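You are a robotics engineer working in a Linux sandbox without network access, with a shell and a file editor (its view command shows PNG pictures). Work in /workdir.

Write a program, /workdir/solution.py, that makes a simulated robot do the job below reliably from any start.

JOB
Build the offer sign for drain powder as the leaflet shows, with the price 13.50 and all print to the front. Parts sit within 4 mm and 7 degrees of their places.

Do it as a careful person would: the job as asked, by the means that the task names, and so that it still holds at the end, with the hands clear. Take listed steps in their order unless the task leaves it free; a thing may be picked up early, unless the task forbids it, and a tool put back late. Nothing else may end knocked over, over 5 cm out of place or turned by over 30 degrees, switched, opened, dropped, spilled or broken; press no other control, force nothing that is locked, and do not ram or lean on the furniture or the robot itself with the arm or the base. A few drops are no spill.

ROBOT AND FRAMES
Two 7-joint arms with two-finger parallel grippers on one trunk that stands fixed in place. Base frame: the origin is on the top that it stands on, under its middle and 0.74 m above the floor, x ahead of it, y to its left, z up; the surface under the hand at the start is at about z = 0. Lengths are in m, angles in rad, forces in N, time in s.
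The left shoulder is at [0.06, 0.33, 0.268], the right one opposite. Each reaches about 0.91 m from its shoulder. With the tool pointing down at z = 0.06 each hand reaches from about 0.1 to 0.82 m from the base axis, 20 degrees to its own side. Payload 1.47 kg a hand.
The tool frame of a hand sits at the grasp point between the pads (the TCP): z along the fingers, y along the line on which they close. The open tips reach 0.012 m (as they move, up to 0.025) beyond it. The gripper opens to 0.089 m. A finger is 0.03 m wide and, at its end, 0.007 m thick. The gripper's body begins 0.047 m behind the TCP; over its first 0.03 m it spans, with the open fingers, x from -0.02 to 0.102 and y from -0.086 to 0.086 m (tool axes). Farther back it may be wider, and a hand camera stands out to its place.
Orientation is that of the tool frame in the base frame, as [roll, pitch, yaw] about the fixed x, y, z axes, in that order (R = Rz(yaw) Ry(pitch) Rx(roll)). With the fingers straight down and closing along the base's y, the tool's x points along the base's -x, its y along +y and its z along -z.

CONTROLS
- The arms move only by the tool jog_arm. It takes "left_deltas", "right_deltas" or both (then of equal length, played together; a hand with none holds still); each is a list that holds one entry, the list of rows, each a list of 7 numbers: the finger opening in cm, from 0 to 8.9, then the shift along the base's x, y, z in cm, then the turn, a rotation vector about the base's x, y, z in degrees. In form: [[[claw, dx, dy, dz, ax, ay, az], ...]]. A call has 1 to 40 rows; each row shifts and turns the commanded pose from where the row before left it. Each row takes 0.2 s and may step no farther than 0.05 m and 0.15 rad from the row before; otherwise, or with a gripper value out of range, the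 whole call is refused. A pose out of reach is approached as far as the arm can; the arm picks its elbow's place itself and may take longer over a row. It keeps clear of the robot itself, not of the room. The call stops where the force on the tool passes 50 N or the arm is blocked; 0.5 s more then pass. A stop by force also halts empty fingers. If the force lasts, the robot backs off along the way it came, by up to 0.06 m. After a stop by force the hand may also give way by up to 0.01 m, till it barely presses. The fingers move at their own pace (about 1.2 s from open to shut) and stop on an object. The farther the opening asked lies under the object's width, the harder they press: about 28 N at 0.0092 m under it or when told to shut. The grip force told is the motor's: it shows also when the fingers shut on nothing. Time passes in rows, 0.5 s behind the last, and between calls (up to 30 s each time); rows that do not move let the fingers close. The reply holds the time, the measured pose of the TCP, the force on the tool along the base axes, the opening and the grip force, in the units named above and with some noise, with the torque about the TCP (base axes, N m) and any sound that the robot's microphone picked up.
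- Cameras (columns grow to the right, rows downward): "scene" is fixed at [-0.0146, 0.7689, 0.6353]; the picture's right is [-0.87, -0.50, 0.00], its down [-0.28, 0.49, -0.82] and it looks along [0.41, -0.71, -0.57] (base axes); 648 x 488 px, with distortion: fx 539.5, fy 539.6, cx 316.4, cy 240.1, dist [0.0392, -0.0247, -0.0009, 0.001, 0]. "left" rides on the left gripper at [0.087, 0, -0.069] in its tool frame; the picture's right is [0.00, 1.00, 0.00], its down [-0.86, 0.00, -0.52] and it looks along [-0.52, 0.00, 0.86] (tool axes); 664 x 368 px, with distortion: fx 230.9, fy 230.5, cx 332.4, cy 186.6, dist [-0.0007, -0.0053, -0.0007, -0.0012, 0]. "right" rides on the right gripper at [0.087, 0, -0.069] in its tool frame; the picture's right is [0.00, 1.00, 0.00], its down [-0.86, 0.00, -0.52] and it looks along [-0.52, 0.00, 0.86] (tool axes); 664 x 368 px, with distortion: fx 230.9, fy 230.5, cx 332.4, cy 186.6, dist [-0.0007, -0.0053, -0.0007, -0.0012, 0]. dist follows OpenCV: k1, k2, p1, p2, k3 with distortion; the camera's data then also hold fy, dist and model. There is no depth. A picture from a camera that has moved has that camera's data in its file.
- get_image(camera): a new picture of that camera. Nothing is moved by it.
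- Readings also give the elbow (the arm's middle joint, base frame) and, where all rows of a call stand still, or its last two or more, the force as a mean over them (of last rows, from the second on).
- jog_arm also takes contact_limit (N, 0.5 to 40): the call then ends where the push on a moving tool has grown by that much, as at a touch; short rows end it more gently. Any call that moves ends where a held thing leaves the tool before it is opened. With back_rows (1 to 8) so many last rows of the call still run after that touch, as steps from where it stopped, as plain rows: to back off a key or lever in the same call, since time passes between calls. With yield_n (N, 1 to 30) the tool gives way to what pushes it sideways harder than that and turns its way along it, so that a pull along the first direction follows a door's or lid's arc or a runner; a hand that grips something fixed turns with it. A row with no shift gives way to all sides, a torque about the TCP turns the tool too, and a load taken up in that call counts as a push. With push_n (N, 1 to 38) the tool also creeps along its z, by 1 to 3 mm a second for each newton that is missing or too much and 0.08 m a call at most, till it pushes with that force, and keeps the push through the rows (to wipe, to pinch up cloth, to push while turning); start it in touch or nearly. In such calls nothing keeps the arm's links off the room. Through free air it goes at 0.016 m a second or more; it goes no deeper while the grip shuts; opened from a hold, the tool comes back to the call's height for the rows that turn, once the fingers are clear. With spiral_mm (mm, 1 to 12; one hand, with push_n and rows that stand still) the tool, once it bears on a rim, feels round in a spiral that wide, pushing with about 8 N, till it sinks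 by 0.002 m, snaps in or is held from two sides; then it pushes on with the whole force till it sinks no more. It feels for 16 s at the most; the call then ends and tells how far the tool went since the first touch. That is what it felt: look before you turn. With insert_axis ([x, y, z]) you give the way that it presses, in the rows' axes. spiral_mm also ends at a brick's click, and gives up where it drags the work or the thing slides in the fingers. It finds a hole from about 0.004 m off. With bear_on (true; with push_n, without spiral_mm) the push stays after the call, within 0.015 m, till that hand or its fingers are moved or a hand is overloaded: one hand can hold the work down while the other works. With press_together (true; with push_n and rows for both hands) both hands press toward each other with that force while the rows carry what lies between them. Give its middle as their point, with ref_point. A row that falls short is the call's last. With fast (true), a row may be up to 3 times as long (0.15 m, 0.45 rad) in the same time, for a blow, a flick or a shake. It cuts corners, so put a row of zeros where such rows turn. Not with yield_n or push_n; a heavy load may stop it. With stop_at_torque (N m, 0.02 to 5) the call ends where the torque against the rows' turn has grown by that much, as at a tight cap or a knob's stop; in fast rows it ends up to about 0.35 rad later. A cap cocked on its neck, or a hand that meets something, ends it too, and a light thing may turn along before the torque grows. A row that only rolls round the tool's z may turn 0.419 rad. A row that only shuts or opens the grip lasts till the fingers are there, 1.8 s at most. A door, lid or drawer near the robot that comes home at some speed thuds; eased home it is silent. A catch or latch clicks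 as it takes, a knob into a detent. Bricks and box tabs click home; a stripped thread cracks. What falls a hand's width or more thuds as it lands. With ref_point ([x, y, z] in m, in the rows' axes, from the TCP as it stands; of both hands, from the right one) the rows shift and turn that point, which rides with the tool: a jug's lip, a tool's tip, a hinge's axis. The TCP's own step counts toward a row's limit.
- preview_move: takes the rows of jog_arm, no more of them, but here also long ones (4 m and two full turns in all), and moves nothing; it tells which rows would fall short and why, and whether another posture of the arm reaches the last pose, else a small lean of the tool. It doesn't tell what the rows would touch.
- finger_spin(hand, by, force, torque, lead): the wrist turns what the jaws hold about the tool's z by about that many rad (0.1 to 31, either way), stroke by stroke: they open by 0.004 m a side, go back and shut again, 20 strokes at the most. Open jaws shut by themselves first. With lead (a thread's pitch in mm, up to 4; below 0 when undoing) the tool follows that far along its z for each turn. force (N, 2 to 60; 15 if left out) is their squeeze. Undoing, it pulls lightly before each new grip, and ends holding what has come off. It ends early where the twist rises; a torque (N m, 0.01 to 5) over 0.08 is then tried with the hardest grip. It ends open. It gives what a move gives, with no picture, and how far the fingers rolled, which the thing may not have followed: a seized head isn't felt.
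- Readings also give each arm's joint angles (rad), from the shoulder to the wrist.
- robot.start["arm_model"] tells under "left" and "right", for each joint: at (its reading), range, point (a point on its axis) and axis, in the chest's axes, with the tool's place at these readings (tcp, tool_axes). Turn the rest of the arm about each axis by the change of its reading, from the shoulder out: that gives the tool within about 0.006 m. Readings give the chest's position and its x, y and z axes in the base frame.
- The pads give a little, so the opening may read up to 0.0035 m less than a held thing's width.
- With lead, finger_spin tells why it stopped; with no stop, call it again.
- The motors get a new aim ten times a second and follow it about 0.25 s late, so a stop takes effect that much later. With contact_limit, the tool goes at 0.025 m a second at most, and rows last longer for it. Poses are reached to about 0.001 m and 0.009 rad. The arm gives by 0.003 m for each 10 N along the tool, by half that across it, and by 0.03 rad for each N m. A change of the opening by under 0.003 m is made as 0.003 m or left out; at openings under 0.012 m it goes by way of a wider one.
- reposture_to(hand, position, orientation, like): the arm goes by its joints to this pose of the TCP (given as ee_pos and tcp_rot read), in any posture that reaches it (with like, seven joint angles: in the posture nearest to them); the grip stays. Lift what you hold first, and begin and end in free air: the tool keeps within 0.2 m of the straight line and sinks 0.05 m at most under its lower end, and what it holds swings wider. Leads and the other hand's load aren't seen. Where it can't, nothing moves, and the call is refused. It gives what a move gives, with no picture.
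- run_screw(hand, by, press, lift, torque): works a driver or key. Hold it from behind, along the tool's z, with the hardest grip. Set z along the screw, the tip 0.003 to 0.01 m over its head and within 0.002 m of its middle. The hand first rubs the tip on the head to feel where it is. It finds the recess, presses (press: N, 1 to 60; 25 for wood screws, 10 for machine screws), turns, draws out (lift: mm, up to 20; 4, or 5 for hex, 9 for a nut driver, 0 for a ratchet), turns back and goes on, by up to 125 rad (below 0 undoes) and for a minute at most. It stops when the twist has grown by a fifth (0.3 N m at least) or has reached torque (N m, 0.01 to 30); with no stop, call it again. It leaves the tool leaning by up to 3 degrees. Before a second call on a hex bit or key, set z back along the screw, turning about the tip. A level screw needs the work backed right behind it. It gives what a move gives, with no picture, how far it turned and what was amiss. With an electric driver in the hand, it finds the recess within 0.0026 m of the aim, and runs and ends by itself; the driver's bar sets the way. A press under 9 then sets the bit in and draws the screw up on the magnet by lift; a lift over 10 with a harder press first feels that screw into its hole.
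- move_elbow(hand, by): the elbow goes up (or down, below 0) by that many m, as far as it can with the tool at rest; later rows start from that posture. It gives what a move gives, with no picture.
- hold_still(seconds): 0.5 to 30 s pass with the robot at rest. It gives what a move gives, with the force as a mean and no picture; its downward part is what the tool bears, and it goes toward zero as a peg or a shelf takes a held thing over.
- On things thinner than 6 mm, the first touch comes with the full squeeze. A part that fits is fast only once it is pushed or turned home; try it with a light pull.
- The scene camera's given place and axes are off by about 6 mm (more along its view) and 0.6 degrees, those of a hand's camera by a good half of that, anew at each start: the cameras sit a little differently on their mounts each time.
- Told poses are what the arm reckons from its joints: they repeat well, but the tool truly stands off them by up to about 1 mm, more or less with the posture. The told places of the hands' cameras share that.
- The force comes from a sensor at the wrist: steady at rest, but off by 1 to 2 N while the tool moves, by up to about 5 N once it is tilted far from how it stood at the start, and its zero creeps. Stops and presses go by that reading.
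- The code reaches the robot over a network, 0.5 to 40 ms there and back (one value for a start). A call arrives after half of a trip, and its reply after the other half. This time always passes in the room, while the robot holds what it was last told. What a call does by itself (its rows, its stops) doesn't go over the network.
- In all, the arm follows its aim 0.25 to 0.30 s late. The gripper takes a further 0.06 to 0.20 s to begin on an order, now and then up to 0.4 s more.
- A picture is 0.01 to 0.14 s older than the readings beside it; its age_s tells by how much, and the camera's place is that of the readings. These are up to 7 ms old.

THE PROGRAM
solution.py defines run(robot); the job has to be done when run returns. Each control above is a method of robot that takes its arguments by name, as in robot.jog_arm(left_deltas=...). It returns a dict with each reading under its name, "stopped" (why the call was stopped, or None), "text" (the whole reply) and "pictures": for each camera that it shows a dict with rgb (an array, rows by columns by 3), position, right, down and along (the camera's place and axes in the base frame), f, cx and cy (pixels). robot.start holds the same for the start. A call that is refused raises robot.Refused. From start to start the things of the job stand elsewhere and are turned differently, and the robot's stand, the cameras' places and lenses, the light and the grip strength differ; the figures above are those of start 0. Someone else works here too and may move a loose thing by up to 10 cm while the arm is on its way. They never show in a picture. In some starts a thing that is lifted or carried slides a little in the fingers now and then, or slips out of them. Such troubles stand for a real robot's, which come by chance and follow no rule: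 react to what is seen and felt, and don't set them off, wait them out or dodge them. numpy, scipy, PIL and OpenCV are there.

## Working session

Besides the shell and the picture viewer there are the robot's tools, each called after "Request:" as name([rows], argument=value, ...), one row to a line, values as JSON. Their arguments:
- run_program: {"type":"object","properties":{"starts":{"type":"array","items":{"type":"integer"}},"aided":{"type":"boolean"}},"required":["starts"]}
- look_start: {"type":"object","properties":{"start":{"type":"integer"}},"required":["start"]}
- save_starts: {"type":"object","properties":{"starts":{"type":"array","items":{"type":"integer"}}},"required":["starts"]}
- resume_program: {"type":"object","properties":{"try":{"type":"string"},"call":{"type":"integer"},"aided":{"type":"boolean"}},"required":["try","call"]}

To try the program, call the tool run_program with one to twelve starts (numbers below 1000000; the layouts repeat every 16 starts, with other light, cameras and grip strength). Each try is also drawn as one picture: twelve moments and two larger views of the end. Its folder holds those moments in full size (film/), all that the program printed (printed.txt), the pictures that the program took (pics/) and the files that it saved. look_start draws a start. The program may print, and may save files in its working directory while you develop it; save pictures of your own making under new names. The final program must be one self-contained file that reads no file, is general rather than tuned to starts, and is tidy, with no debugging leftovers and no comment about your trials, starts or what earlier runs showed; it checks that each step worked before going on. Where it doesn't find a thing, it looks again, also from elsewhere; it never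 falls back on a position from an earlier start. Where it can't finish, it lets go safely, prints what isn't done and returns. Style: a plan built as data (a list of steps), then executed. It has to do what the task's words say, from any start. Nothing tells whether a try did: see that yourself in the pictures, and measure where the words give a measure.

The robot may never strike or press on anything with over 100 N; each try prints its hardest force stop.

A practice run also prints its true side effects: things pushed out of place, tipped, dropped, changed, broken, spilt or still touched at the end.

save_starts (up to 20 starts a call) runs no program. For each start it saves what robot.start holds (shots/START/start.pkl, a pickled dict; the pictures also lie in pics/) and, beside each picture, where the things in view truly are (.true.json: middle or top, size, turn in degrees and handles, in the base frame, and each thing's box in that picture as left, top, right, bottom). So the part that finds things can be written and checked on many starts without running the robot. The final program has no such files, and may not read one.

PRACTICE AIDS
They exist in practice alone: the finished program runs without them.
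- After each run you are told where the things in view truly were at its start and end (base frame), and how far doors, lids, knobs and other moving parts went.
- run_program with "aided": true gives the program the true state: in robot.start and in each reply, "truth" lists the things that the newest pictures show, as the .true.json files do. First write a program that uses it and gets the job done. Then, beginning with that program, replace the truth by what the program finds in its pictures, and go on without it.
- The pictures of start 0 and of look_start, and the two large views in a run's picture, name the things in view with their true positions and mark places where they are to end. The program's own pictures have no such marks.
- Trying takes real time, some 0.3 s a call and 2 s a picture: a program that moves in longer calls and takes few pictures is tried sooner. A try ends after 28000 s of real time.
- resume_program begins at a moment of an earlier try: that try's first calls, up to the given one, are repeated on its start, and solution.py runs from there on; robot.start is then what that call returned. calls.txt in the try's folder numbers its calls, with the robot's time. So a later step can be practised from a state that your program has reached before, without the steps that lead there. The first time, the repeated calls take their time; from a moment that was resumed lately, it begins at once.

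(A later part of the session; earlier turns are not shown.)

View /workdir/runs/002_start1/pics/000_scene.png

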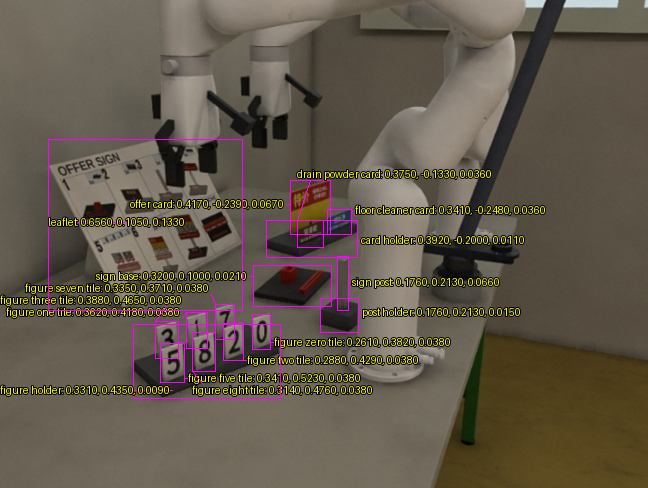

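```bash
cd /workdir; cat > tab.py <<'E'
import json,pickle,numpy as np
T={}
for s in range(16):
    d={}
    for c in ['scene','left','right']:
        for t in json.load(open(f'shots/{s}/pics/000_{c}.true.json'))['things']:
            d[t['name']]=t
    T[s]=d
names=sorted({n for d in T.values() for n in d})
for n in names:
    print(n)
    for s in range(16):
        t=T[s].get(n)
        if t: print('   ',s,t['centre'],t['size'],t['yaw'],t['tilt'],{k:v for k,v in t.items() if k not in('name','centre','size','yaw','tilt','box','foot_top_z')})
for s in range(16):
    st=pickle.load(open(f'shots/{s}/start.pkl','rb'))
    p=st['pictures']['scene']
    print(s,st['left_ee_pos'],st['right_ee_pos'],p['position'],p['along'],p['f'],p['rgb'].shape,st['pictures']['left']['f'],st['pictures']['left']['rgb'].shape, st['chest position'])
E
python3 tab.py
python3 -c "
from PIL import Image
for k in range(2):
  im=Image.new('RGB',(648*3,488*3))
  for i in range(8):
    im.paste(Image.open(f'shots/{k*8+i}/pics/000_scene.png'),((i%3)*648,(i//3)*488))
  im.save(f'm{k}.png')
"
```

```text
card holder
    0 [0.425, -0.176, 0.011] [0.245, 0.1, 0.022] -80.0 0 {}
    1 [0.392, -0.2, 0.011] [0.245, 0.1, 0.022] -107.0 0 {}
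    2 [0.304, -0.38, 0.011] [0.245, 0.1, 0.022] -92.0 0 {}
    3 [0.363, -0.39, 0.011] [0.245, 0.1, 0.022] -76.0 0 {}
    4 [0.404, -0.182, 0.011] [0.245, 0.1, 0.022] -104.0 0 {}
    5 [0.407, -0.449, 0.011] [0.245, 0.1, 0.022] -103.0 0 {}
    6 [0.356, -0.21, 0.011] [0.245, 0.1, 0.022] -97.0 0 {}
    7 [0.301, -0.304, 0.011] [0.245, 0.1, 0.022] -103.0 0 {}
    8 [0.309, -0.225, 0.011] [0.245, 0.1, 0.022] -106.0 0 {}
    9 [0.427, -0.237, 0.011] [0.245, 0.1, 0.022] -86.0 0 {}
    10 [0.395, -0.231, 0.011] [0.245, 0.1, 0.022] -106.0 0 {}
    11 [0.354, -0.374, 0.011] [0.245, 0.1, 0.022] -93.0 0 {}
    12 [0.449, -0.182, 0.011] [0.245, 0.1, 0.022] -86.0 0 {}
    13 [0.414, -0.485, 0.011] [0.245, 0.1, 0.022] -95.0 0 {}
    14 [0.376, -0.224, 0.011] [0.245, 0.1, 0.022] -79.0 0 {}
    15 [0.442, -0.369, 0.011] [0.245, 0.1, 0.022] -85.0 0 {}
drain powder card
    0 [0.381, -0.123, 0.036] [0.1, 0.003, 0.052] -80.0 0 {}
    1 [0.375, -0.133, 0.036] [0.1, 0.003, 0.052] -107.0 0 {}
    2 [0.271, -0.319, 0.036] [0.1, 0.003, 0.052] -92.0 0 {}
    3 [0.315, -0.34, 0.036] [0.1, 0.003, 0.052] -76.0 0 {}
    4 [0.385, -0.116, 0.036] [0.1, 0.003, 0.052] -104.0 0 {}
    5 [0.387, -0.383, 0.036] [0.1, 0.003, 0.052] -103.0 0 {}
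    6 [0.329, -0.146, 0.036] [0.1, 0.003, 0.052] -97.0 0 {}
    7 [0.28, -0.237, 0.036] [0.1, 0.003, 0.052] -103.0 0 {}
    8 [0.292, -0.157, 0.036] [0.1, 0.003, 0.052] -106.0 0 {}
    9 [0.388, -0.179, 0.036] [0.1, 0.003, 0.052] -86.0 0 {}
    10 [0.378, -0.164, 0.036] [0.1, 0.003, 0.052] -106.0 0 {}
    11 [0.323, -0.312, 0.036] [0.1, 0.003, 0.052] -93.0 0 {}
    12 [0.41, -0.124, 0.036] [0.1, 0.003, 0.052] -86.0 0 {}
    13 [0.385, -0.422, 0.036] [0.1, 0.003, 0.052] -95.0 0 {}
    14 [0.33, -0.172, 0.036] [0.1, 0.003, 0.052] -79.0 0 {}
    15 [0.402, -0.312, 0.036] [0.1, 0.003, 0.052] -85.0 0 {}
figure eight tile
    0 [0.328, 0.401, 0.038] [0.034, 0.005, 0.066] -68.0 0 {}
    1 [0.314, 0.476, 0.038] [0.034, 0.005, 0.066] -120.0 0 {}
    2 [0.355, 0.159, 0.038] [0.034, 0.005, 0.066] -86.0 0 {}
    3 [0.398, 0.242, 0.038] [0.034, 0.005, 0.066] -83.0 0 {}
    4 [0.37, 0.377, 0.038] [0.034, 0.005, 0.066] -94.0 0 {}
    5 [0.39, 0.11, 0.038] [0.034, 0.005, 0.066] -107.0 0 {}
    6 [0.296, 0.374, 0.038] [0.034, 0.005, 0.066] -85.0 0 {}
    7 [0.344, 0.222, 0.038] [0.034, 0.005, 0.066] -108.0 0 {}
    8 [0.295, 0.285, 0.038] [0.034, 0.005, 0.066] -88.0 0 {}
    9 [0.291, 0.358, 0.038] [0.034, 0.005, 0.066] -103.0 0 {}
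    10 [0.365, 0.299, 0.038] [0.034, 0.005, 0.066] -72.0 0 {}
    11 [0.228, 0.18, 0.038] [0.034, 0.005, 0.066] -85.0 0 {}
    12 [0.347, 0.402, 0.038] [0.034, 0.005, 0.066] -72.0 0 {}
    13 [0.338, 0.085, 0.038] [0.034, 0.005, 0.066] -75.0 0 {}
    14 [0.231, 0.399, 0.038] [0.034, 0.005, 0.066] -77.0 0 {}
    15 [0.397, 0.176, 0.038] [0.034, 0.005, 0.066] -84.0 0 {}
figure five tile
    0 [0.307, 0.451, 0.038] [0.034, 0.005, 0.066] -68.0 0 {}
    1 [0.341, 0.523, 0.038] [0.034, 0.005, 0.066] -120.0 0 {}
    2 [0.352, 0.212, 0.038] [0.034, 0.005, 0.066] -86.0 0 {}
    3 [0.391, 0.296, 0.038] [0.034, 0.005, 0.066] -83.0 0 {}
    4 [0.373, 0.431, 0.038] [0.034, 0.005, 0.066] -94.0 0 {}
    5 [0.406, 0.161, 0.038] [0.034, 0.005, 0.066] -107.0 0 {}
    6 [0.29, 0.428, 0.038] [0.034, 0.005, 0.066] -85.0 0 {}
    7 [0.361, 0.274, 0.038] [0.034, 0.005, 0.066] -108.0 0 {}
    8 [0.293, 0.339, 0.038] [0.034, 0.005, 0.066] -88.0 0 {}
    9 [0.303, 0.411, 0.038] [0.034, 0.005, 0.066] -103.0 0 {}
    10 [0.349, 0.35, 0.038] [0.034, 0.005, 0.066] -72.0 0 {}
    11 [0.224, 0.234, 0.038] [0.034, 0.005, 0.066] -85.0 0 {}
    12 [0.33, 0.453, 0.038] [0.034, 0.005, 0.066] -72.0 0 {}
    13 [0.324, 0.137, 0.038] [0.034, 0.005, 0.066] -75.0 0 {}
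    14 [0.219, 0.452, 0.038] [0.034, 0.005, 0.066] -77.0 0 {}
    15 [0.391, 0.229, 0.038] [0.034, 0.005, 0.066] -84.0 0 {}
figure holder
    0 [0.371, 0.389, 0.009] [0.215, 0.1, 0.018] -68.0 0 {}
    1 [0.331, 0.435, 0.009] [0.215, 0.1, 0.018] -120.0 0 {}
    2 [0.392, 0.134, 0.009] [0.215, 0.1, 0.018] -86.0 0 {}
    3 [0.436, 0.22, 0.009] [0.215, 0.1, 0.018] -83.0 0 {}
    4 [0.403, 0.348, 0.009] [0.215, 0.1, 0.018] -94.0 0 {}
    5 [0.415, 0.074, 0.009] [0.215, 0.1, 0.018] -107.0 0 {}
    6 [0.333, 0.351, 0.009] [0.215, 0.1, 0.018] -85.0 0 {}
    7 [0.369, 0.186, 0.009] [0.215, 0.1, 0.018] -108.0 0 {}
    8 [0.331, 0.26, 0.009] [0.215, 0.1, 0.018] -88.0 0 {}
    9 [0.319, 0.324, 0.009] [0.215, 0.1, 0.018] -103.0 0 {}
    10 [0.407, 0.284, 0.009] [0.215, 0.1, 0.018] -72.0 0 {}
    11 [0.266, 0.156, 0.009] [0.215, 0.1, 0.018] -85.0 0 {}
    12 [0.389, 0.387, 0.009] [0.215, 0.1, 0.018] -72.0 0 {}
    13 [0.379, 0.068, 0.009] [0.215, 0.1, 0.018] -75.0 0 {}
    14 [0.272, 0.381, 0.009] [0.215, 0.1, 0.018] -77.0 0 {}
    15 [0.434, 0.152, 0.009] [0.215, 0.1, 0.018] -84.0 0 {}
figure one tile
    0 [0.403, 0.403, 0.038] [0.034, 0.005, 0.066] -68.0 0 {}
    1 [0.362, 0.418, 0.038] [0.034, 0.005, 0.066] -120.0 0 {}
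    2 [0.427, 0.136, 0.038] [0.034, 0.005, 0.066] -86.0 0 {}
    3 [0.471, 0.224, 0.038] [0.034, 0.005, 0.066] -83.0 0 {}
    4 [0.438, 0.345, 0.038] [0.034, 0.005, 0.066] -94.0 0 {}
    5 [0.449, 0.063, 0.038] [0.034, 0.005, 0.066] -107.0 0 {}
    6 [0.368, 0.354, 0.038] [0.034, 0.005, 0.066] -85.0 0 {}
    7 [0.402, 0.175, 0.038] [0.034, 0.005, 0.066] -108.0 0 {}
    8 [0.366, 0.261, 0.038] [0.034, 0.005, 0.066] -88.0 0 {}
    9 [0.353, 0.316, 0.038] [0.034, 0.005, 0.066] -103.0 0 {}
    10 [0.44, 0.294, 0.038] [0.034, 0.005, 0.066] -72.0 0 {}
    11 [0.301, 0.159, 0.038] [0.034, 0.005, 0.066] -85.0 0 {}
    12 [0.422, 0.398, 0.038] [0.034, 0.005, 0.066] -72.0 0 {}
    13 [0.413, 0.077, 0.038] [0.034, 0.005, 0.066] -75.0 0 {}
    14 [0.306, 0.389, 0.038] [0.034, 0.005, 0.066] -77.0 0 {}
    15 [0.469, 0.156, 0.038] [0.034, 0.005, 0.066] -84.0 0 {}
figure seven tile
    0 [0.424, 0.353, 0.038] [0.034, 0.005, 0.066] -68.0 0 {}
    1 [0.335, 0.371, 0.038] [0.034, 0.005, 0.066] -120.0 0 {}
    2 [0.431, 0.083, 0.038] [0.034, 0.005, 0.066] -86.0 0 {}
    3 [0.478, 0.171, 0.038] [0.034, 0.005, 0.066] -83.0 0 {}
    4 [0.434, 0.291, 0.038] [0.034, 0.005, 0.066] -94.0 0 {}
    5 [0.433, 0.012, 0.038] [0.034, 0.005, 0.066] -107.0 0 {}
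    6 [0.373, 0.3, 0.038] [0.034, 0.005, 0.066] -85.0 0 {}
    7 [0.386, 0.124, 0.038] [0.034, 0.005, 0.066] -108.0 0 {}
    8 [0.368, 0.207, 0.038] [0.034, 0.005, 0.066] -88.0 0 {}
    9 [0.34, 0.263, 0.038] [0.034, 0.005, 0.066] -103.0 0 {}
    10 [0.457, 0.243, 0.038] [0.034, 0.005, 0.066] -72.0 0 {}
    11 [0.305, 0.106, 0.038] [0.034, 0.005, 0.066] -85.0 0 {}
    12 [0.439, 0.347, 0.038] [0.034, 0.005, 0.066] -72.0 0 {}
    13 [0.427, 0.025, 0.038] [0.034, 0.005, 0.066] -75.0 0 {}
    14 [0.318, 0.336, 0.038] [0.034, 0.005, 0.066] -77.0 0 {}
    15 [0.475, 0.103, 0.038] [0.034, 0.005, 0.066] -84.0 0 {}
figure three tile
    0 [0.382, 0.453, 0.038] [0.034, 0.005, 0.066] -68.0 0 {}
    1 [0.388, 0.465, 0.038] [0.034, 0.005, 0.066] -120.0 0 {}
    2 [0.423, 0.19, 0.038] [0.034, 0.005, 0.066] -86.0 0 {}
    3 [0.464, 0.278, 0.038] [0.034, 0.005, 0.066] -83.0 0 {}
    4 [0.441, 0.399, 0.038] [0.034, 0.005, 0.066] -94.0 0 {}
    5 [0.465, 0.115, 0.038] [0.034, 0.005, 0.066] -107.0 0 {}
    6 [0.363, 0.408, 0.038] [0.034, 0.005, 0.066] -85.0 0 {}
    7 [0.419, 0.226, 0.038] [0.034, 0.005, 0.066] -108.0 0 {}
    8 [0.364, 0.315, 0.038] [0.034, 0.005, 0.066] -88.0 0 {}
    9 [0.365, 0.368, 0.038] [0.034, 0.005, 0.066] -103.0 0 {}
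    10 [0.424, 0.346, 0.038] [0.034, 0.005, 0.066] -72.0 0 {}
    11 [0.296, 0.213, 0.038] [0.034, 0.005, 0.066] -85.0 0 {}
    12 [0.405, 0.45, 0.038] [0.034, 0.005, 0.066] -72.0 0 {}
    13 [0.398, 0.129, 0.038] [0.034, 0.005, 0.066] -75.0 0 {}
    14 [0.293, 0.441, 0.038] [0.034, 0.005, 0.066] -77.0 0 {}
    15 [0.463, 0.21, 0.038] [0.034, 0.005, 0.066] -84.0 0 {}
figure two tile
    0 [0.349, 0.351, 0.038] [0.034, 0.005, 0.066] -68.0 0 {}
    1 [0.288, 0.429, 0.038] [0.034, 0.005, 0.066] -120.0 0 {}
    2 [0.359, 0.105, 0.038] [0.034, 0.005, 0.066] -86.0 0 {}
    3 [0.405, 0.188, 0.038] [0.034, 0.005, 0.066] -83.0 0 {}
    4 [0.366, 0.323, 0.038] [0.034, 0.005, 0.066] -94.0 0 {}
    5 [0.374, 0.058, 0.038] [0.034, 0.005, 0.066] -107.0 0 {}
    6 [0.301, 0.321, 0.038] [0.034, 0.005, 0.066] -85.0 0 {}
    7 [0.327, 0.171, 0.038] [0.034, 0.005, 0.066] -108.0 0 {}
    8 [0.297, 0.231, 0.038] [0.034, 0.005, 0.066] -88.0 0 {}
    9 [0.278, 0.306, 0.038] [0.034, 0.005, 0.066] -103.0 0 {}
    10 [0.382, 0.247, 0.038] [0.034, 0.005, 0.066] -72.0 0 {}
    11 [0.233, 0.126, 0.038] [0.034, 0.005, 0.066] -85.0 0 {}
    12 [0.364, 0.351, 0.038] [0.034, 0.005, 0.066] -72.0 0 {}
    13 [0.352, 0.033, 0.038] [0.034, 0.005, 0.066] -75.0 0 {}
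    14 [0.244, 0.347, 0.038] [0.034, 0.005, 0.066] -77.0 0 {}
    15 [0.402, 0.122, 0.038] [0.034, 0.005, 0.066] -84.0 0 {}
figure zero tile
    0 [0.369, 0.301, 0.038] [0.034, 0.005, 0.066] -68.0 0 {}
    1 [0.261, 0.382, 0.038] [0.034, 0.005, 0.066] -120.0 0 {}
    2 [0.363, 0.051, 0.038] [0.034, 0.005, 0.066] -86.0 0 {}
    3 [0.412, 0.135, 0.038] [0.034, 0.005, 0.066] -83.0 0 {}
    4 [0.362, 0.27, 0.038] [0.034, 0.005, 0.066] -94.0 0 {}
    5 [0.358, 0.007, 0.038] [0.034, 0.005, 0.066] -107.0 0 {}
    6 [0.306, 0.267, 0.038] [0.034, 0.005, 0.066] -85.0 0 {}
    7 [0.311, 0.119, 0.038] [0.034, 0.005, 0.066] -108.0 0 {}
    8 [0.299, 0.177, 0.038] [0.034, 0.005, 0.066] -88.0 0 {}
    9 [0.266, 0.253, 0.038] [0.034, 0.005, 0.066] -103.0 0 {}
    10 [0.398, 0.196, 0.038] [0.034, 0.005, 0.066] -72.0 0 {}
    11 [0.238, 0.073, 0.038] [0.034, 0.005, 0.066] -85.0 0 {}
    12 [0.381, 0.299, 0.038] [0.034, 0.005, 0.066] -72.0 0 {}
    13 [0.366, -0.019, 0.038] [0.034, 0.005, 0.066] -75.0 0 {}
    14 [0.256, 0.294, 0.038] [0.034, 0.005, 0.066] -77.0 0 {}
    15 [0.408, 0.068, 0.038] [0.034, 0.005, 0.066] -84.0 0 {}
floor cleaner card
    1 [0.341, -0.248, 0.036] [0.1, 0.003, 0.052] -107.0 0 {}
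    2 [0.268, -0.439, 0.036] [0.1, 0.003, 0.052] -92.0 0 {}
    4 [0.356, -0.232, 0.036] [0.1, 0.003, 0.052] -104.0 0 {}
    5 [0.359, -0.499, 0.036] [0.1, 0.003, 0.052] -103.0 0 {}
    9 [0.396, -0.299, 0.036] [0.1, 0.003, 0.052] -86.0 0 {}
    11 [0.316, -0.432, 0.036] [0.1, 0.003, 0.052] -93.0 0 {}
leaflet
    0 [0.627, 0.025, 0.133] [0.42, 0.193, 0.265] -86.0 0 {}
    1 [0.656, 0.105, 0.133] [0.42, 0.193, 0.265] -96.0 0 {}
    2 [0.605, -0.1, 0.133] [0.42, 0.193, 0.265] -100.0 0 {}
    3 [0.633, -0.156, 0.133] [0.42, 0.193, 0.265] -97.0 0 {}
    4 [0.634, 0.123, 0.133] [0.42, 0.193, 0.265] -93.0 0 {}
    5 [0.631, -0.161, 0.133] [0.42, 0.193, 0.265] -87.0 0 {}
    6 [0.553, 0.093, 0.133] [0.42, 0.193, 0.265] -94.0 0 {}
    7 [0.61, -0.041, 0.133] [0.42, 0.193, 0.265] -94.0 0 {}
    8 [0.51, 0.058, 0.133] [0.42, 0.193, 0.265] -91.0 0 {}
    9 [0.646, 0.114, 0.133] [0.42, 0.193, 0.265] -91.0 0 {}
    10 [0.653, 0.072, 0.133] [0.42, 0.193, 0.265] -81.0 0 {}
    11 [0.596, -0.197, 0.133] [0.42, 0.193, 0.265] -82.0 0 {}
    12 [0.658, 0.032, 0.133] [0.42, 0.193, 0.265] -87.0 0 {}
    13 [0.59, -0.305, 0.133] [0.42, 0.193, 0.265] -91.0 0 {}
    14 [0.656, 0.108, 0.133] [0.42, 0.193, 0.265] -95.0 0 {}
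    15 [0.627, -0.208, 0.133] [0.42, 0.193, 0.265] -87.0 0 {}
offer card
    0 [0.465, -0.199, 0.067] [0.16, 0.003, 0.125] -80.0 0 {}
    1 [0.417, -0.239, 0.067] [0.16, 0.003, 0.125] -107.0 0 {}
    2 [0.338, -0.411, 0.067] [0.16, 0.003, 0.125] -92.0 0 {}
    3 [0.404, -0.41, 0.067] [0.16, 0.003, 0.125] -76.0 0 {}
    4 [0.431, -0.22, 0.067] [0.16, 0.003, 0.125] -104.0 0 {}
    5 [0.434, -0.486, 0.067] [0.16, 0.003, 0.125] -103.0 0 {}
    6 [0.387, -0.244, 0.067] [0.16, 0.003, 0.125] -97.0 0 {}
    7 [0.329, -0.341, 0.067] [0.16, 0.003, 0.125] -103.0 0 {}
    8 [0.335, -0.263, 0.067] [0.16, 0.003, 0.125] -106.0 0 {}
    9 [0.463, -0.264, 0.067] [0.16, 0.003, 0.125] -86.0 0 {}
    10 [0.42, -0.27, 0.067] [0.16, 0.003, 0.125] -106.0 0 {}
    11 [0.387, -0.406, 0.067] [0.16, 0.003, 0.125] -93.0 0 {}
    12 [0.486, -0.21, 0.067] [0.16, 0.003, 0.125] -86.0 0 {}
    13 [0.446, -0.518, 0.067] [0.16, 0.003, 0.125] -95.0 0 {}
    14 [0.416, -0.247, 0.067] [0.16, 0.003, 0.125] -79.0 0 {}
    15 [0.479, -0.396, 0.067] [0.16, 0.003, 0.125] -85.0 0 {}
post holder
    0 [0.37, 0.211, 0.015] [0.06, 0.06, 0.03] -57.0 0 {}
    1 [0.176, 0.213, 0.015] [0.06, 0.06, 0.03] -99.0 0 {}
    3 [0.19, 0.001, 0.015] [0.06, 0.06, 0.03] -103.0 0 {}
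    6 [0.192, 0.199, 0.015] [0.06, 0.06, 0.03] -99.0 0 {}
    7 [0.224, 0.104, 0.015] [0.06, 0.06, 0.03] -102.0 0 {}
    8 [0.188, 0.201, 0.015] [0.06, 0.06, 0.03] -97.0 0 {}
    10 [0.237, 0.15, 0.015] [0.06, 0.06, 0.03] -62.0 0 {}
    12 [0.18, 0.173, 0.015] [0.06, 0.06, 0.03] -99.0 0 {}
    13 [0.209, -0.063, 0.015] [0.06, 0.06, 0.03] -88.0 0 {}
    14 [0.165, 0.188, 0.015] [0.06, 0.06, 0.03] -90.0 0 {}
    15 [0.298, 0.084, 0.015] [0.06, 0.06, 0.03] -111.0 0 {}
sign base
    0 [0.32, 0.05, 0.021] [0.16, 0.11, 0.042] -90.0 0 {}
    1 [0.32, 0.1, 0.021] [0.16, 0.11, 0.042] -90.0 0 {}
    2 [0.27, -0.1, 0.021] [0.16, 0.11, 0.042] -90.0 0 {}
    3 [0.32, -0.1, 0.021] [0.16, 0.11, 0.042] -90.0 0 {}
    4 [0.32, 0.1, 0.021] [0.16, 0.11, 0.042] -90.0 0 {}
    5 [0.32, -0.15, 0.021] [0.16, 0.11, 0.042] -90.0 0 {}
    6 [0.27, 0.05, 0.021] [0.16, 0.11, 0.042] -90.0 0 {}
    7 [0.27, -0.05, 0.021] [0.16, 0.11, 0.042] -90.0 0 {}
    8 [0.22, 0.05, 0.021] [0.16, 0.11, 0.042] -90.0 0 {}
    9 [0.32, 0.0, 0.021] [0.16, 0.11, 0.042] -90.0 0 {}
    10 [0.32, 0.0, 0.021] [0.16, 0.11, 0.042] -90.0 0 {}
    11 [0.27, -0.15, 0.021] [0.16, 0.11, 0.042] -90.0 0 {}
    12 [0.32, 0.1, 0.021] [0.16, 0.11, 0.042] -90.0 0 {}
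    13 [0.32, -0.2, 0.021] [0.16, 0.11, 0.042] -90.0 0 {}
    14 [0.32, 0.05, 0.021] [0.16, 0.11, 0.042] -90.0 0 {}
    15 [0.32, -0.1, 0.021] [0.16, 0.11, 0.042] -90.0 0 {}
sign head
    0 [0.133, -0.136, 0.02] [0.172, 0.034, 0.04] -63.0 0 {}
    2 [0.092, -0.155, 0.02] [0.172, 0.034, 0.04] 2.0 0 {}
    3 [0.083, -0.14, 0.02] [0.172, 0.034, 0.04] 59.0 0 {}
    4 [0.135, -0.16, 0.02] [0.172, 0.034, 0.04] 100.0 0 {}
    5 [0.216, -0.392, 0.02] [0.172, 0.034, 0.04] -142.0 0 {}
    6 [0.121, -0.222, 0.02] [0.172, 0.034, 0.04] 176.0 0 {}
    7 [0.035, -0.148, 0.02] [0.172, 0.034, 0.04] 52.0 0 {}
    8 [0.083, -0.141, 0.02] [0.172, 0.034, 0.04] 11.0 0 {}
    9 [0.149, -0.103, 0.02] [0.172, 0.034, 0.04] 93.0 0 {}
    10 [0.181, -0.197, 0.02] [0.172, 0.034, 0.04] 105.0 0 {}
    11 [0.208, -0.347, 0.02] [0.172, 0.034, 0.04] 71.0 0 {}
    12 [0.175, -0.185, 0.02] [0.172, 0.034, 0.04] 166.0 0 {}
    13 [0.109, -0.514, 0.02] [0.172, 0.034, 0.04] -10.0 0 {}
    14 [0.494, -0.15, 0.02] [0.172, 0.034, 0.04] 91.0 0 {}
    15 [0.177, -0.307, 0.02] [0.172, 0.034, 0.04] -66.0 0 {}
sign post
    0 [0.37, 0.211, 0.066] [0.02, 0.012, 0.12] -57.0 0 {}
    1 [0.176, 0.213, 0.066] [0.02, 0.012, 0.12] -99.0 0 {}
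    2 [0.094, -0.077, 0.066] [0.02, 0.012, 0.12] -120.0 0 {}
    3 [0.19, 0.001, 0.066] [0.02, 0.012, 0.12] -103.0 0 {}
    4 [0.198, 0.133, 0.066] [0.02, 0.012, 0.12] -128.0 0 {}
    5 [0.205, -0.056, 0.066] [0.02, 0.012, 0.12] -94.0 0 {}
    6 [0.192, 0.199, 0.066] [0.02, 0.012, 0.12] -99.0 0 {}
    7 [0.224, 0.104, 0.066] [0.02, 0.012, 0.12] -102.0 0 {}
    8 [0.188, 0.201, 0.066] [0.02, 0.012, 0.12] -97.0 0 {}
    9 [0.155, 0.059, 0.066] [0.02, 0.012, 0.12] -72.0 0 {}
    10 [0.237, 0.15, 0.066] [0.02, 0.012, 0.12] -62.0 0 {}
    11 [0.119, -0.008, 0.066] [0.02, 0.012, 0.12] -74.0 0 {}
    12 [0.18, 0.173, 0.066] [0.02, 0.012, 0.12] -99.0 0 {}
    13 [0.209, -0.063, 0.066] [0.02, 0.012, 0.12] -88.0 0 {}
    14 [0.165, 0.188, 0.066] [0.02, 0.012, 0.12] -90.0 0 {}
    15 [0.298, 0.084, 0.066] [0.02, 0.012, 0.12] -111.0 0 {}
0 [0.3958, 0.3812, 0.3147] [0.4623, 0.023, 0.2757] [-0.0146  0.7689  0.6353] [ 0.4098 -0.7135 -0.5683] 539.5 (488, 648, 3) 230.9 (368, 664, 3) [0.0, 0.0, 0.268]
1 [0.3729, 0.3873, 0.3054] [0.3859, 0.0667, 0.3049] [-0.1709  1.2614  0.5455] [ 0.338  -0.8807 -0.3319] 658.0 (488, 648, 3) 230.9 (368, 664, 3) [0.0001, -0.0001, 0.2681]
2 [0.3827, 0.0828, 0.3199] [0.585, -0.3108, 0.2498] [-0.7478 -1.0588  1.0791] [ 0.6009  0.5823 -0.5475] 658.0 (488, 648, 3) 230.9 (368, 664, 3) [-0.0, 0.0, 0.2681]
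3 [0.3721, 0.1222, 0.3333] [0.3585, -0.1574, 0.3233] [-0.0789 -0.2051  1.0118] [ 0.3647  0.2105 -0.907 ] 574.8 (488, 648, 3) 230.9 (368, 664, 3) [-0.0, -0.0002, 0.2679]
4 [0.3954, 0.5042, 0.3025] [0.4628, 0.004, 0.3331] [0.0077 0.0761 1.0575] [ 0.2558  0.0351 -0.9661] 568.1 (488, 648, 3) 230.9 (368, 664, 3) [0.0001, -0.0, 0.2679]
5 [0.4933, 0.0338, 0.3012] [0.3922, -0.3506, 0.3244] [-0.1486  0.2621  0.8228] [ 0.5644 -0.3999 -0.7222] 658.0 (488, 648, 3) 230.9 (368, 664, 3) [0.0001, 0.0, 0.2682]
6 [0.3651, 0.52, 0.2627] [0.3891, 0.0456, 0.2892] [0.0901 0.8439 0.7054] [ 0.1482 -0.7661 -0.6254] 605.0 (488, 648, 3) 230.9 (368, 664, 3) [0.0002, -0.0, 0.2679]
7 [0.3409, 0.1929, 0.3405] [0.3798, -0.0952, 0.3103] [ 0.0156 -0.1765  0.9863] [ 0.2236  0.2054 -0.9528] 474.6 (488, 648, 3) 230.9 (368, 664, 3) [-0.0001, -0.0002, 0.268]
8 [0.4006, 0.3535, 0.2788] [0.4618, -0.0309, 0.2517] [-0.1729 -0.3405  0.874 ] [ 0.4193  0.4241 -0.8027] 534.9 (488, 648, 3) 230.9 (368, 664, 3) [-0.0001, -0.0001, 0.268]
9 [0.3549, 0.2966, 0.3342] [0.3888, -0.0459, 0.3002] [-0.0727 -0.0038  1.0432] [ 0.3196  0.0664 -0.9452] 533.3 (488, 648, 3) 230.9 (368, 664, 3) [-0.0001, 0.0, 0.2678]
10 [0.4358, 0.3086, 0.2427] [0.4628, -0.0181, 0.3331] [ 0.2776 -0.669   0.6843] [ 0.0505  0.753  -0.6561] 577.2 (488, 648, 3) 230.9 (368, 664, 3) [-0.0, 0.0002, 0.2681]
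11 [0.4468, 0.1192, 0.2858] [0.4077, -0.2183, 0.2575] [-0.0825 -0.1706  1.0159] [ 0.3135  0.0877 -0.9455] 534.0 (488, 648, 3) 230.9 (368, 664, 3) [-0.0001, -0.0, 0.268]
12 [0.4309, 0.5042, 0.2498] [0.3882, 0.0514, 0.3491] [ 0.1732 -0.6567  0.6865] [ 0.2487  0.756  -0.6055] 577.6 (488, 648, 3) 230.9 (368, 664, 3) [-0.0001, -0.0001, 0.2679]
13 [0.389, 0.0495, 0.3132] [0.3671, -0.2819, 0.318] [-0.0709 -0.1679  1.0267] [ 0.3211 -0.0216 -0.9468] 612.3 (488, 648, 3) 230.9 (368, 664, 3) [-0.0001, 0.0, 0.2679]
14 [0.4099, 0.4928, 0.2896] [0.3863, 0.0603, 0.3405] [0.0743 1.3246 0.4445] [ 0.1412 -0.9595 -0.2438] 658.0 (488, 648, 3) 230.9 (368, 664, 3) [0.0001, -0.0, 0.2678]
15 [0.475, 0.2445, 0.245] [0.4202, -0.1944, 0.2718] [-0.1839  0.3617  0.7241] [ 0.636  -0.4867 -0.5988] 633.6 (488, 648, 3) 230.9 (368, 664, 3) [0.0, -0.0, 0.268]
```

View /workdir/m0.png

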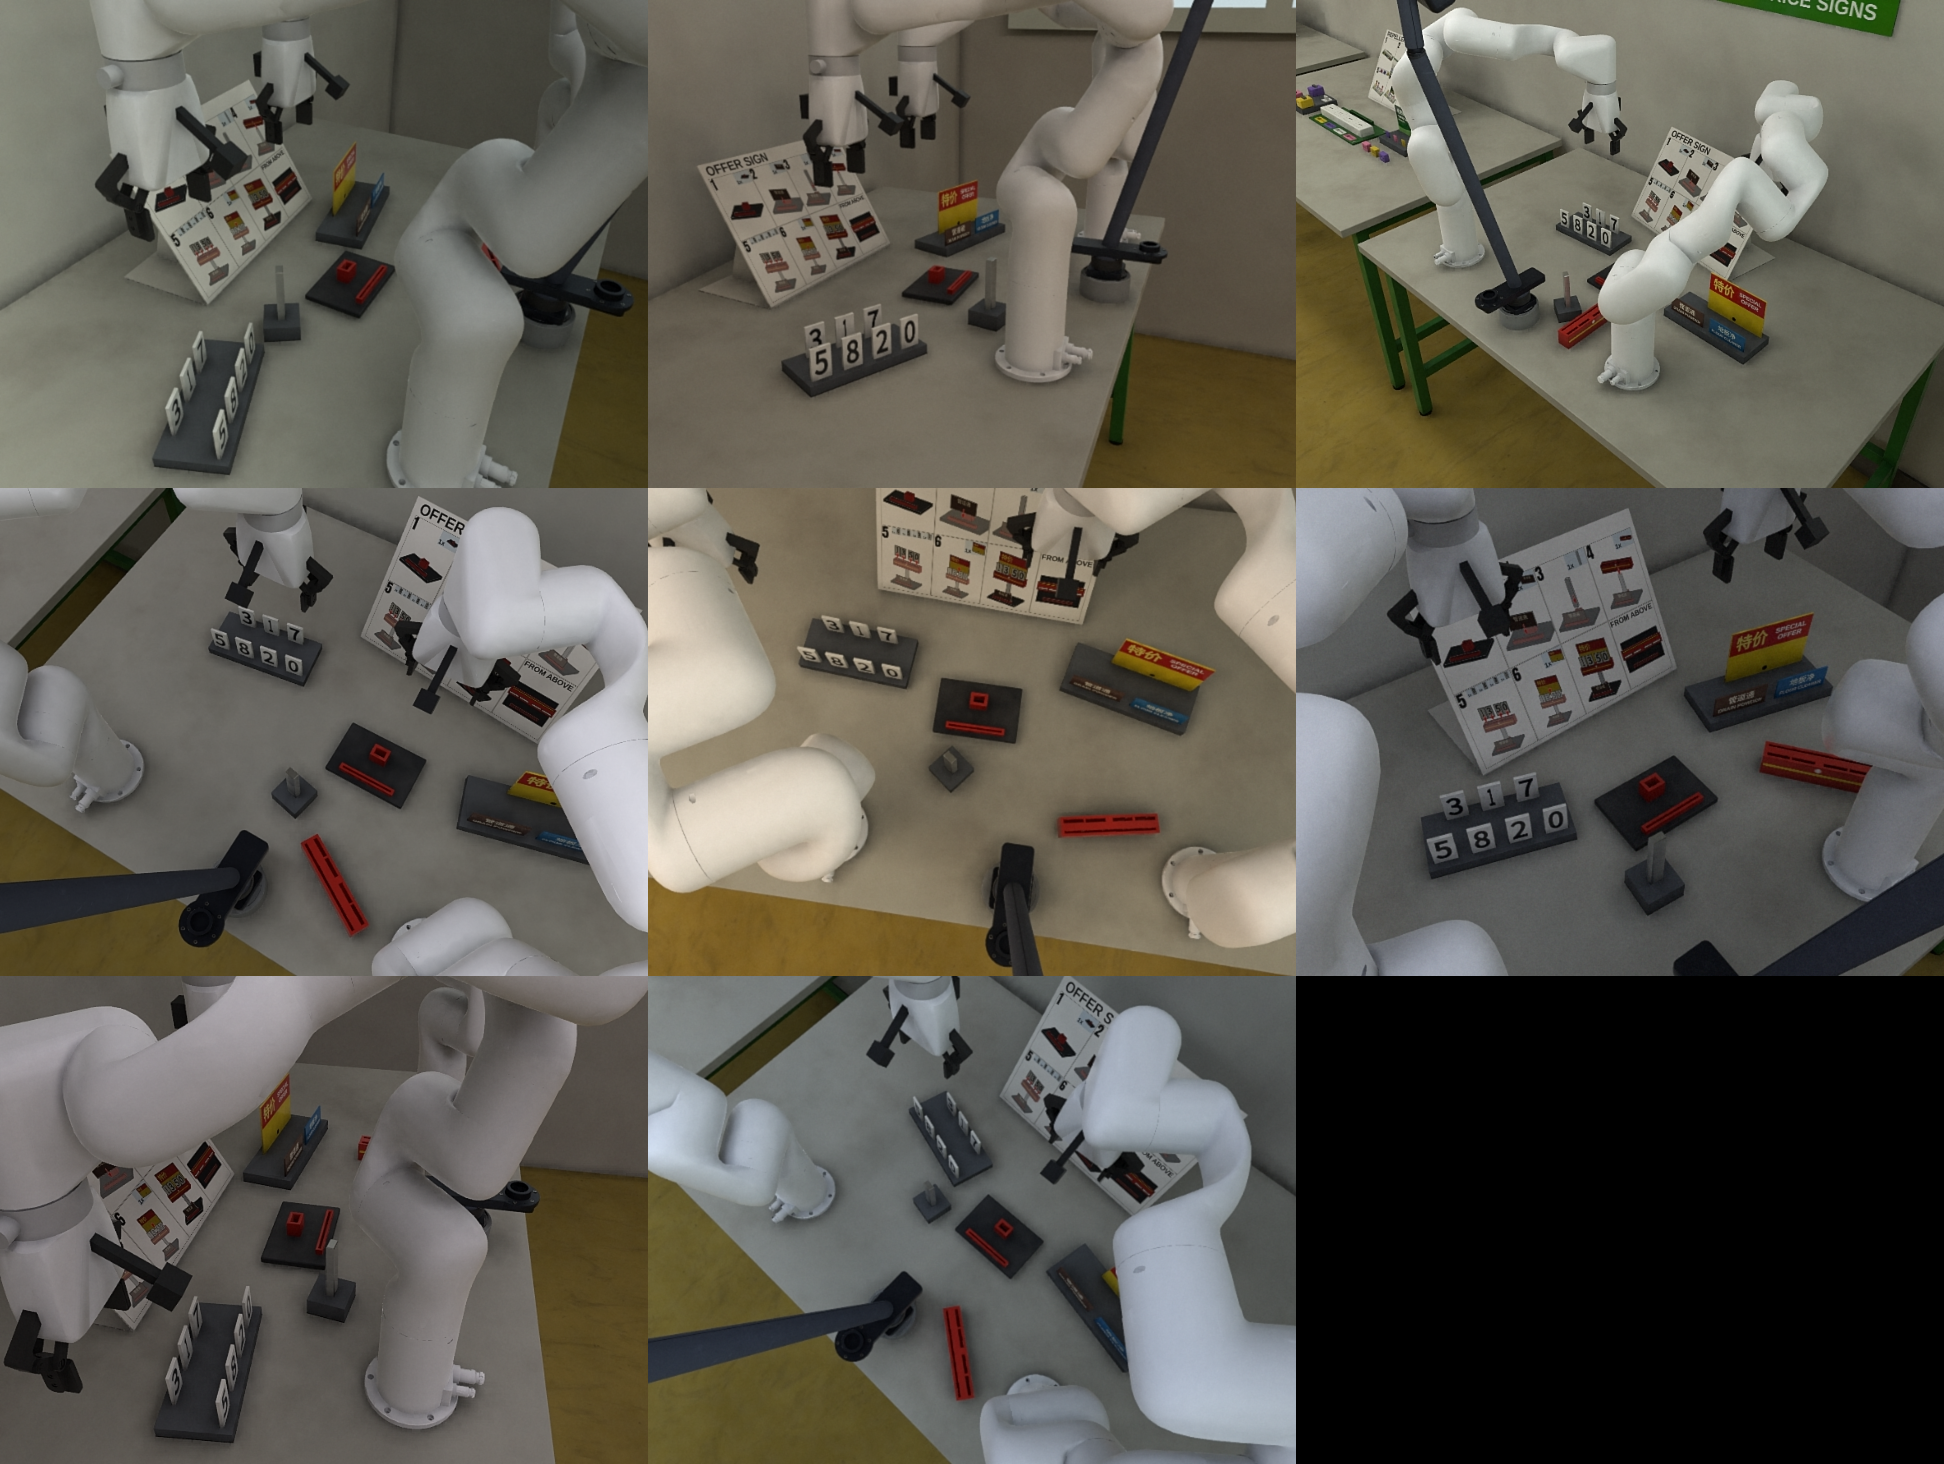

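View /workdir/m1.png

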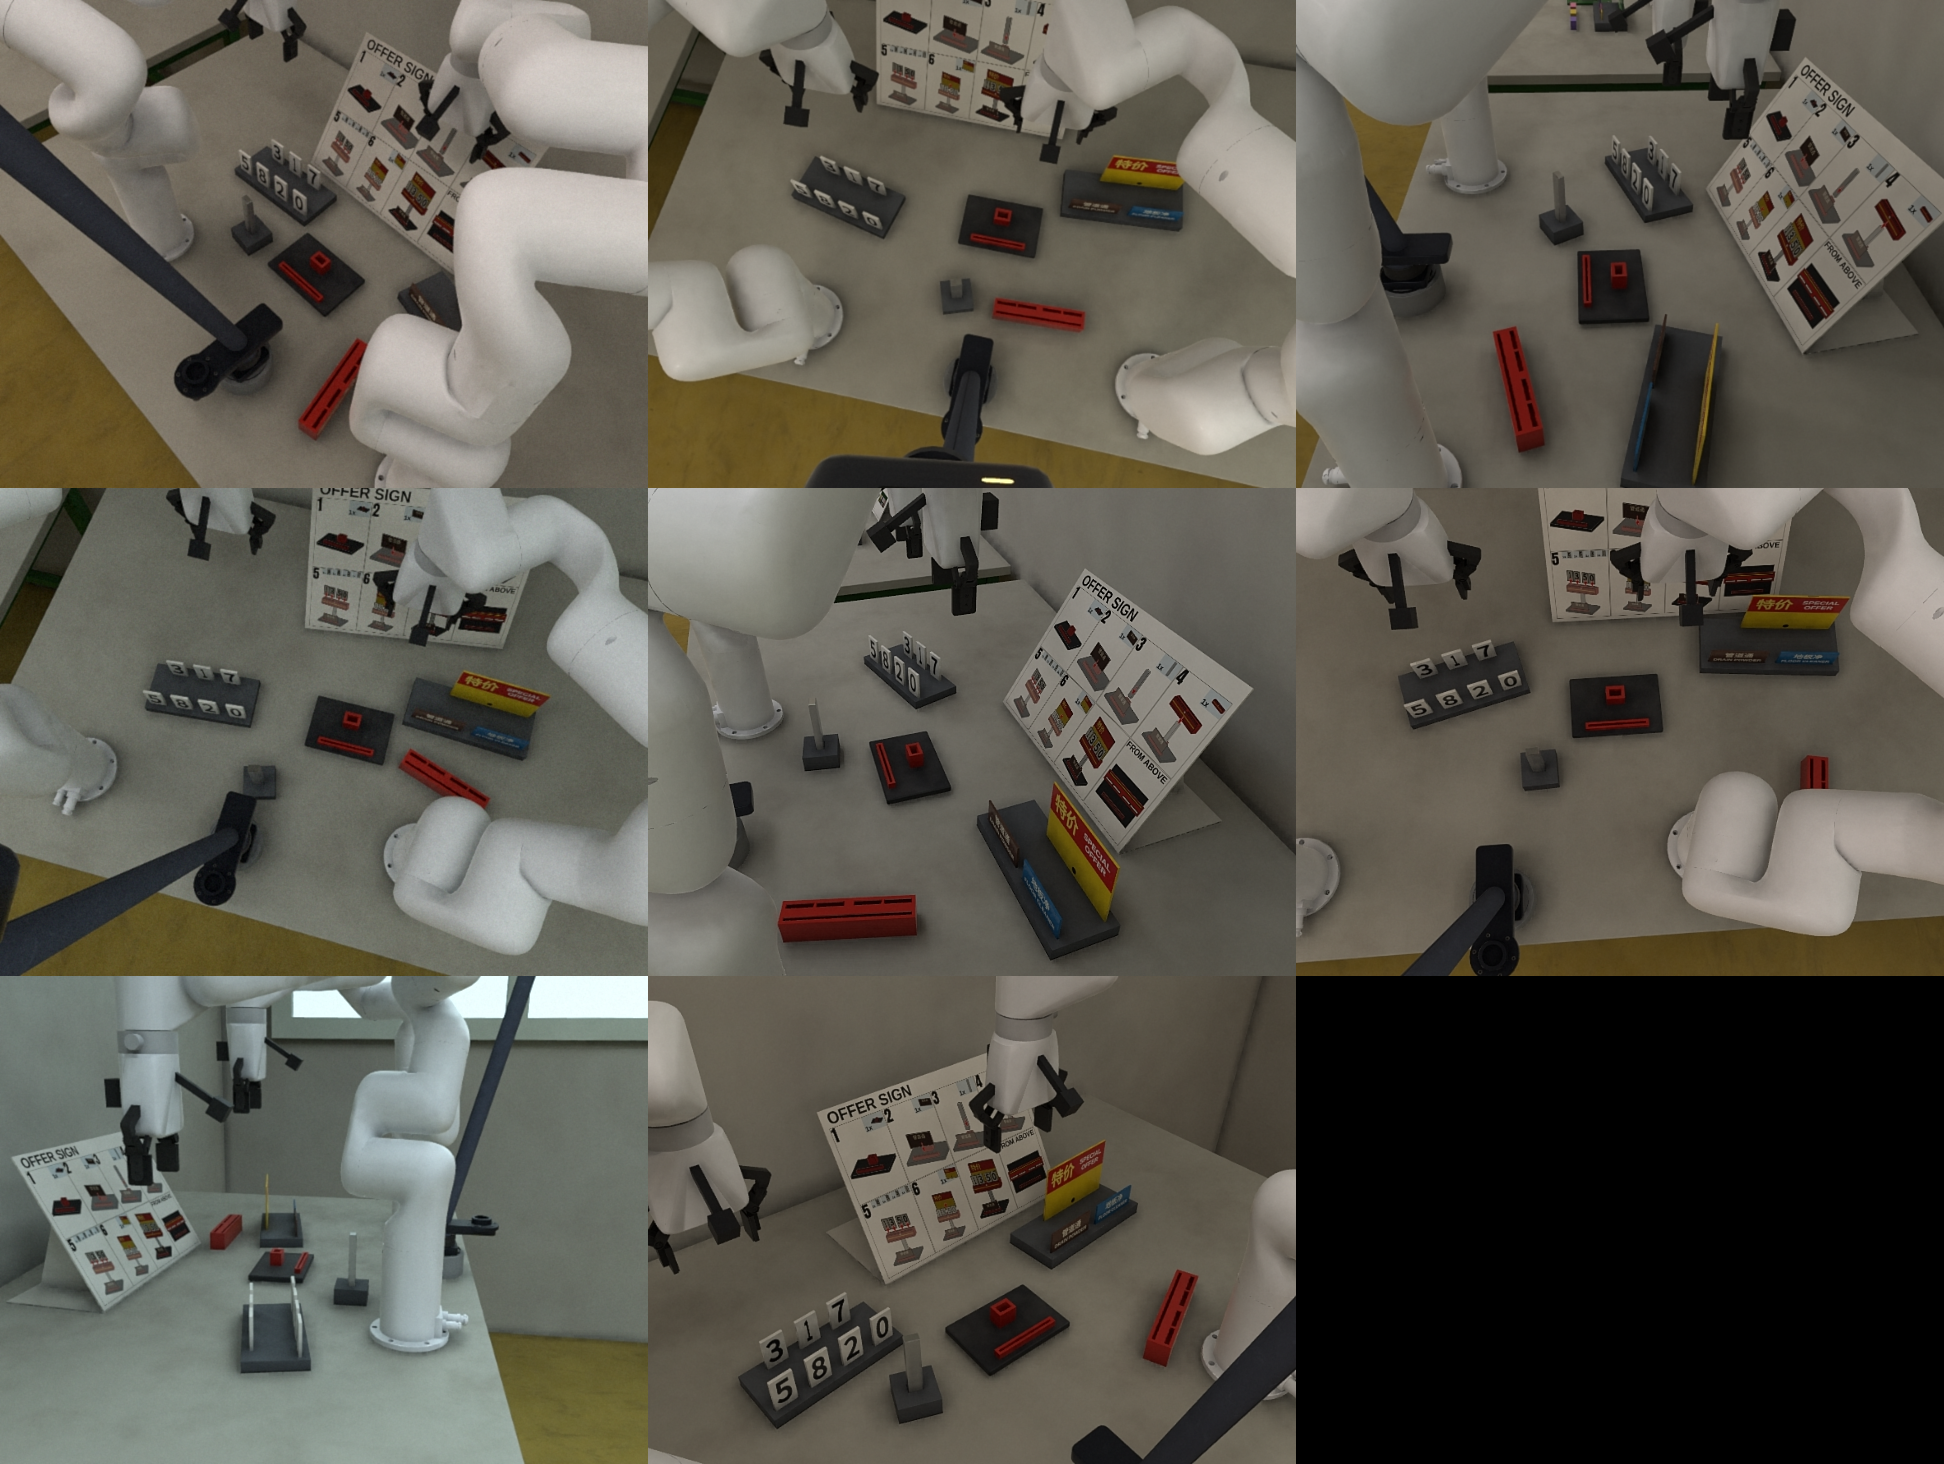

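```bash
cd /workdir; mkdir -p dev; cat > dev/lib0.py <<'E'
import numpy as np, cv2, pickle, json
from scipy.spatial.transform import Rotation as Rot
def Rz(a): return Rot.from_euler('z',a).as_matrix()
def Ry(a): return Rot.from_euler('y',a).as_matrix()
def Rx(a): return Rot.from_euler('x',a).as_matrix()
DOWN=np.diag([-1.,1,-1])
D=np.radians
CAM=np.array([0.087,0,-0.069])
class B:
    def __init__(s,robot):
        s.r=robot; s.last=robot.start; s.claw={h:robot.start[h+'_gripper_width']*100 for h in('left','right')}; s.n=0
        s.truth={}
        s.upd(robot.start)
    def upd(s,o):
        s.last=o
        t=o.get('truth')
        if t:
            for x in (t if isinstance(t,list) else t.get('things',[])): s.truth[x['name']]=x
        return o
    def pose(s,h):
        return np.array(s.last[h+'_ee_pos']),Rot.from_euler('xyz',s.last[h+'_tcp_rot']).as_matrix()
    def go(s,h,p=None,R=None,claw=None,step=0.04,astep=0.13,**kw):
        p0,R0=s.pose(h)
        p=p0 if p is None else np.array(p,float); R=R0 if R is None else R
        if claw is not None: s.claw[h]=claw
        rv=Rot.from_matrix(R@R0.T).as_rotvec()
        n=max(1,int(np.ceil(max(np.linalg.norm(p-p0)/step,np.linalg.norm(rv)/astep))))
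        row=[min(8.9,s.claw[h])]+list((p-p0)/n*100)+list(np.degrees(rv)/n)
        while n>0:
            k=min(n,40); n-=k
            o=s.upd(s.r.jog_arm(**{h+'_deltas':[[row]*k]},**kw))
            if o['stopped']: break
        p1,R1=s.pose(h)
        print(h,'go',np.round(p,4),'err mm',np.round((p1-p)*1000,1),'deg',np.round(np.degrees(Rot.from_matrix(R1@R.T).as_rotvec()),2),'F',o[h+'_wrist_force'],'w',o[h+'_gripper_width'],o[h+'_grasp_force'],o['stopped'],'q',o[h+'_joint angles'],list(o.get('pictures',{}).keys()))
        return o
    def shot(s,c,name):
        o=s.upd(s.r.get_image(camera=c))
        pic=o['pictures'][c]
        pickle.dump({'pic':pic,'o':{k:v for k,v in o.items() if k!='pictures'}},open(name+'.pkl','wb'))
        cv2.imwrite(name+'.png',pic['rgb'][:,:,::-1])
        return pic
    def view(s,h,target,dist,yaw,elev,name):
        # camera looks at target, heading yaw (deg), elevation below horizontal
        R=Rz(D(yaw))@Ry(-D(58.8-elev))@DOWN
        al=R@np.array([-0.518,0,0.855])
        c=np.array(target)-dist*al
        s.go(h,c-R@CAM,R)
        return s.shot(h,name)
E
cat dev/lib0.py > solution.py; cat >> solution.py <<'E'
def run(robot):
    b=B(robot)
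    print(type(robot.start.get('truth')), [m for m in dir(robot) if not m.startswith('_')])
    b.go('left',[0.3,0.5,0.35],DOWN)
    b.go('right',[0.3,0.1,0.35],DOWN)
    print(b.last['text'])
    b.shot('scene','sc')
    b.view('right',[0.63,0.12,0.14],0.27,0,40,'leaf')
    print(b.last['text'])
    b.view('right',[0.66,0.22,0.18],0.19,0,40,'leaf1')
    b.view('right',[0.66,0.02,0.18],0.19,0,40,'leaf2')
    b.view('right',[0.58,0.02,0.08],0.19,0,40,'leaf3')
    b.view('right',[0.58,0.22,0.08],0.19,0,40,'leaf4')
    b.go('right',[0.35,0.1,0.25],DOWN)
    b.view('right',[0.32,0.1,0.02],0.2,0,80,'base1')
    b.view('right',[0.32,0.1,0.02],0.16,0,60,'base2')
    b.go('right',[0.3,-0.1,0.25],DOWN)
    b.view('right',[0.40,-0.18,0.05],0.25,0,55,'cards')
    b.go('right',[0.25,-0.15,0.25],DOWN)
    b.view('right',[0.135,-0.16,0.04],0.18,0,88,'head')
    b.go('right',[0.3,-0.15,0.25],DOWN)
    b.view('left',[0.40,0.35,0.04],0.22,0,55,'tiles')
    b.view('left',[0.198,0.133,0.06],0.24,-30,65,'post')
E
```

```text
(no output)
```

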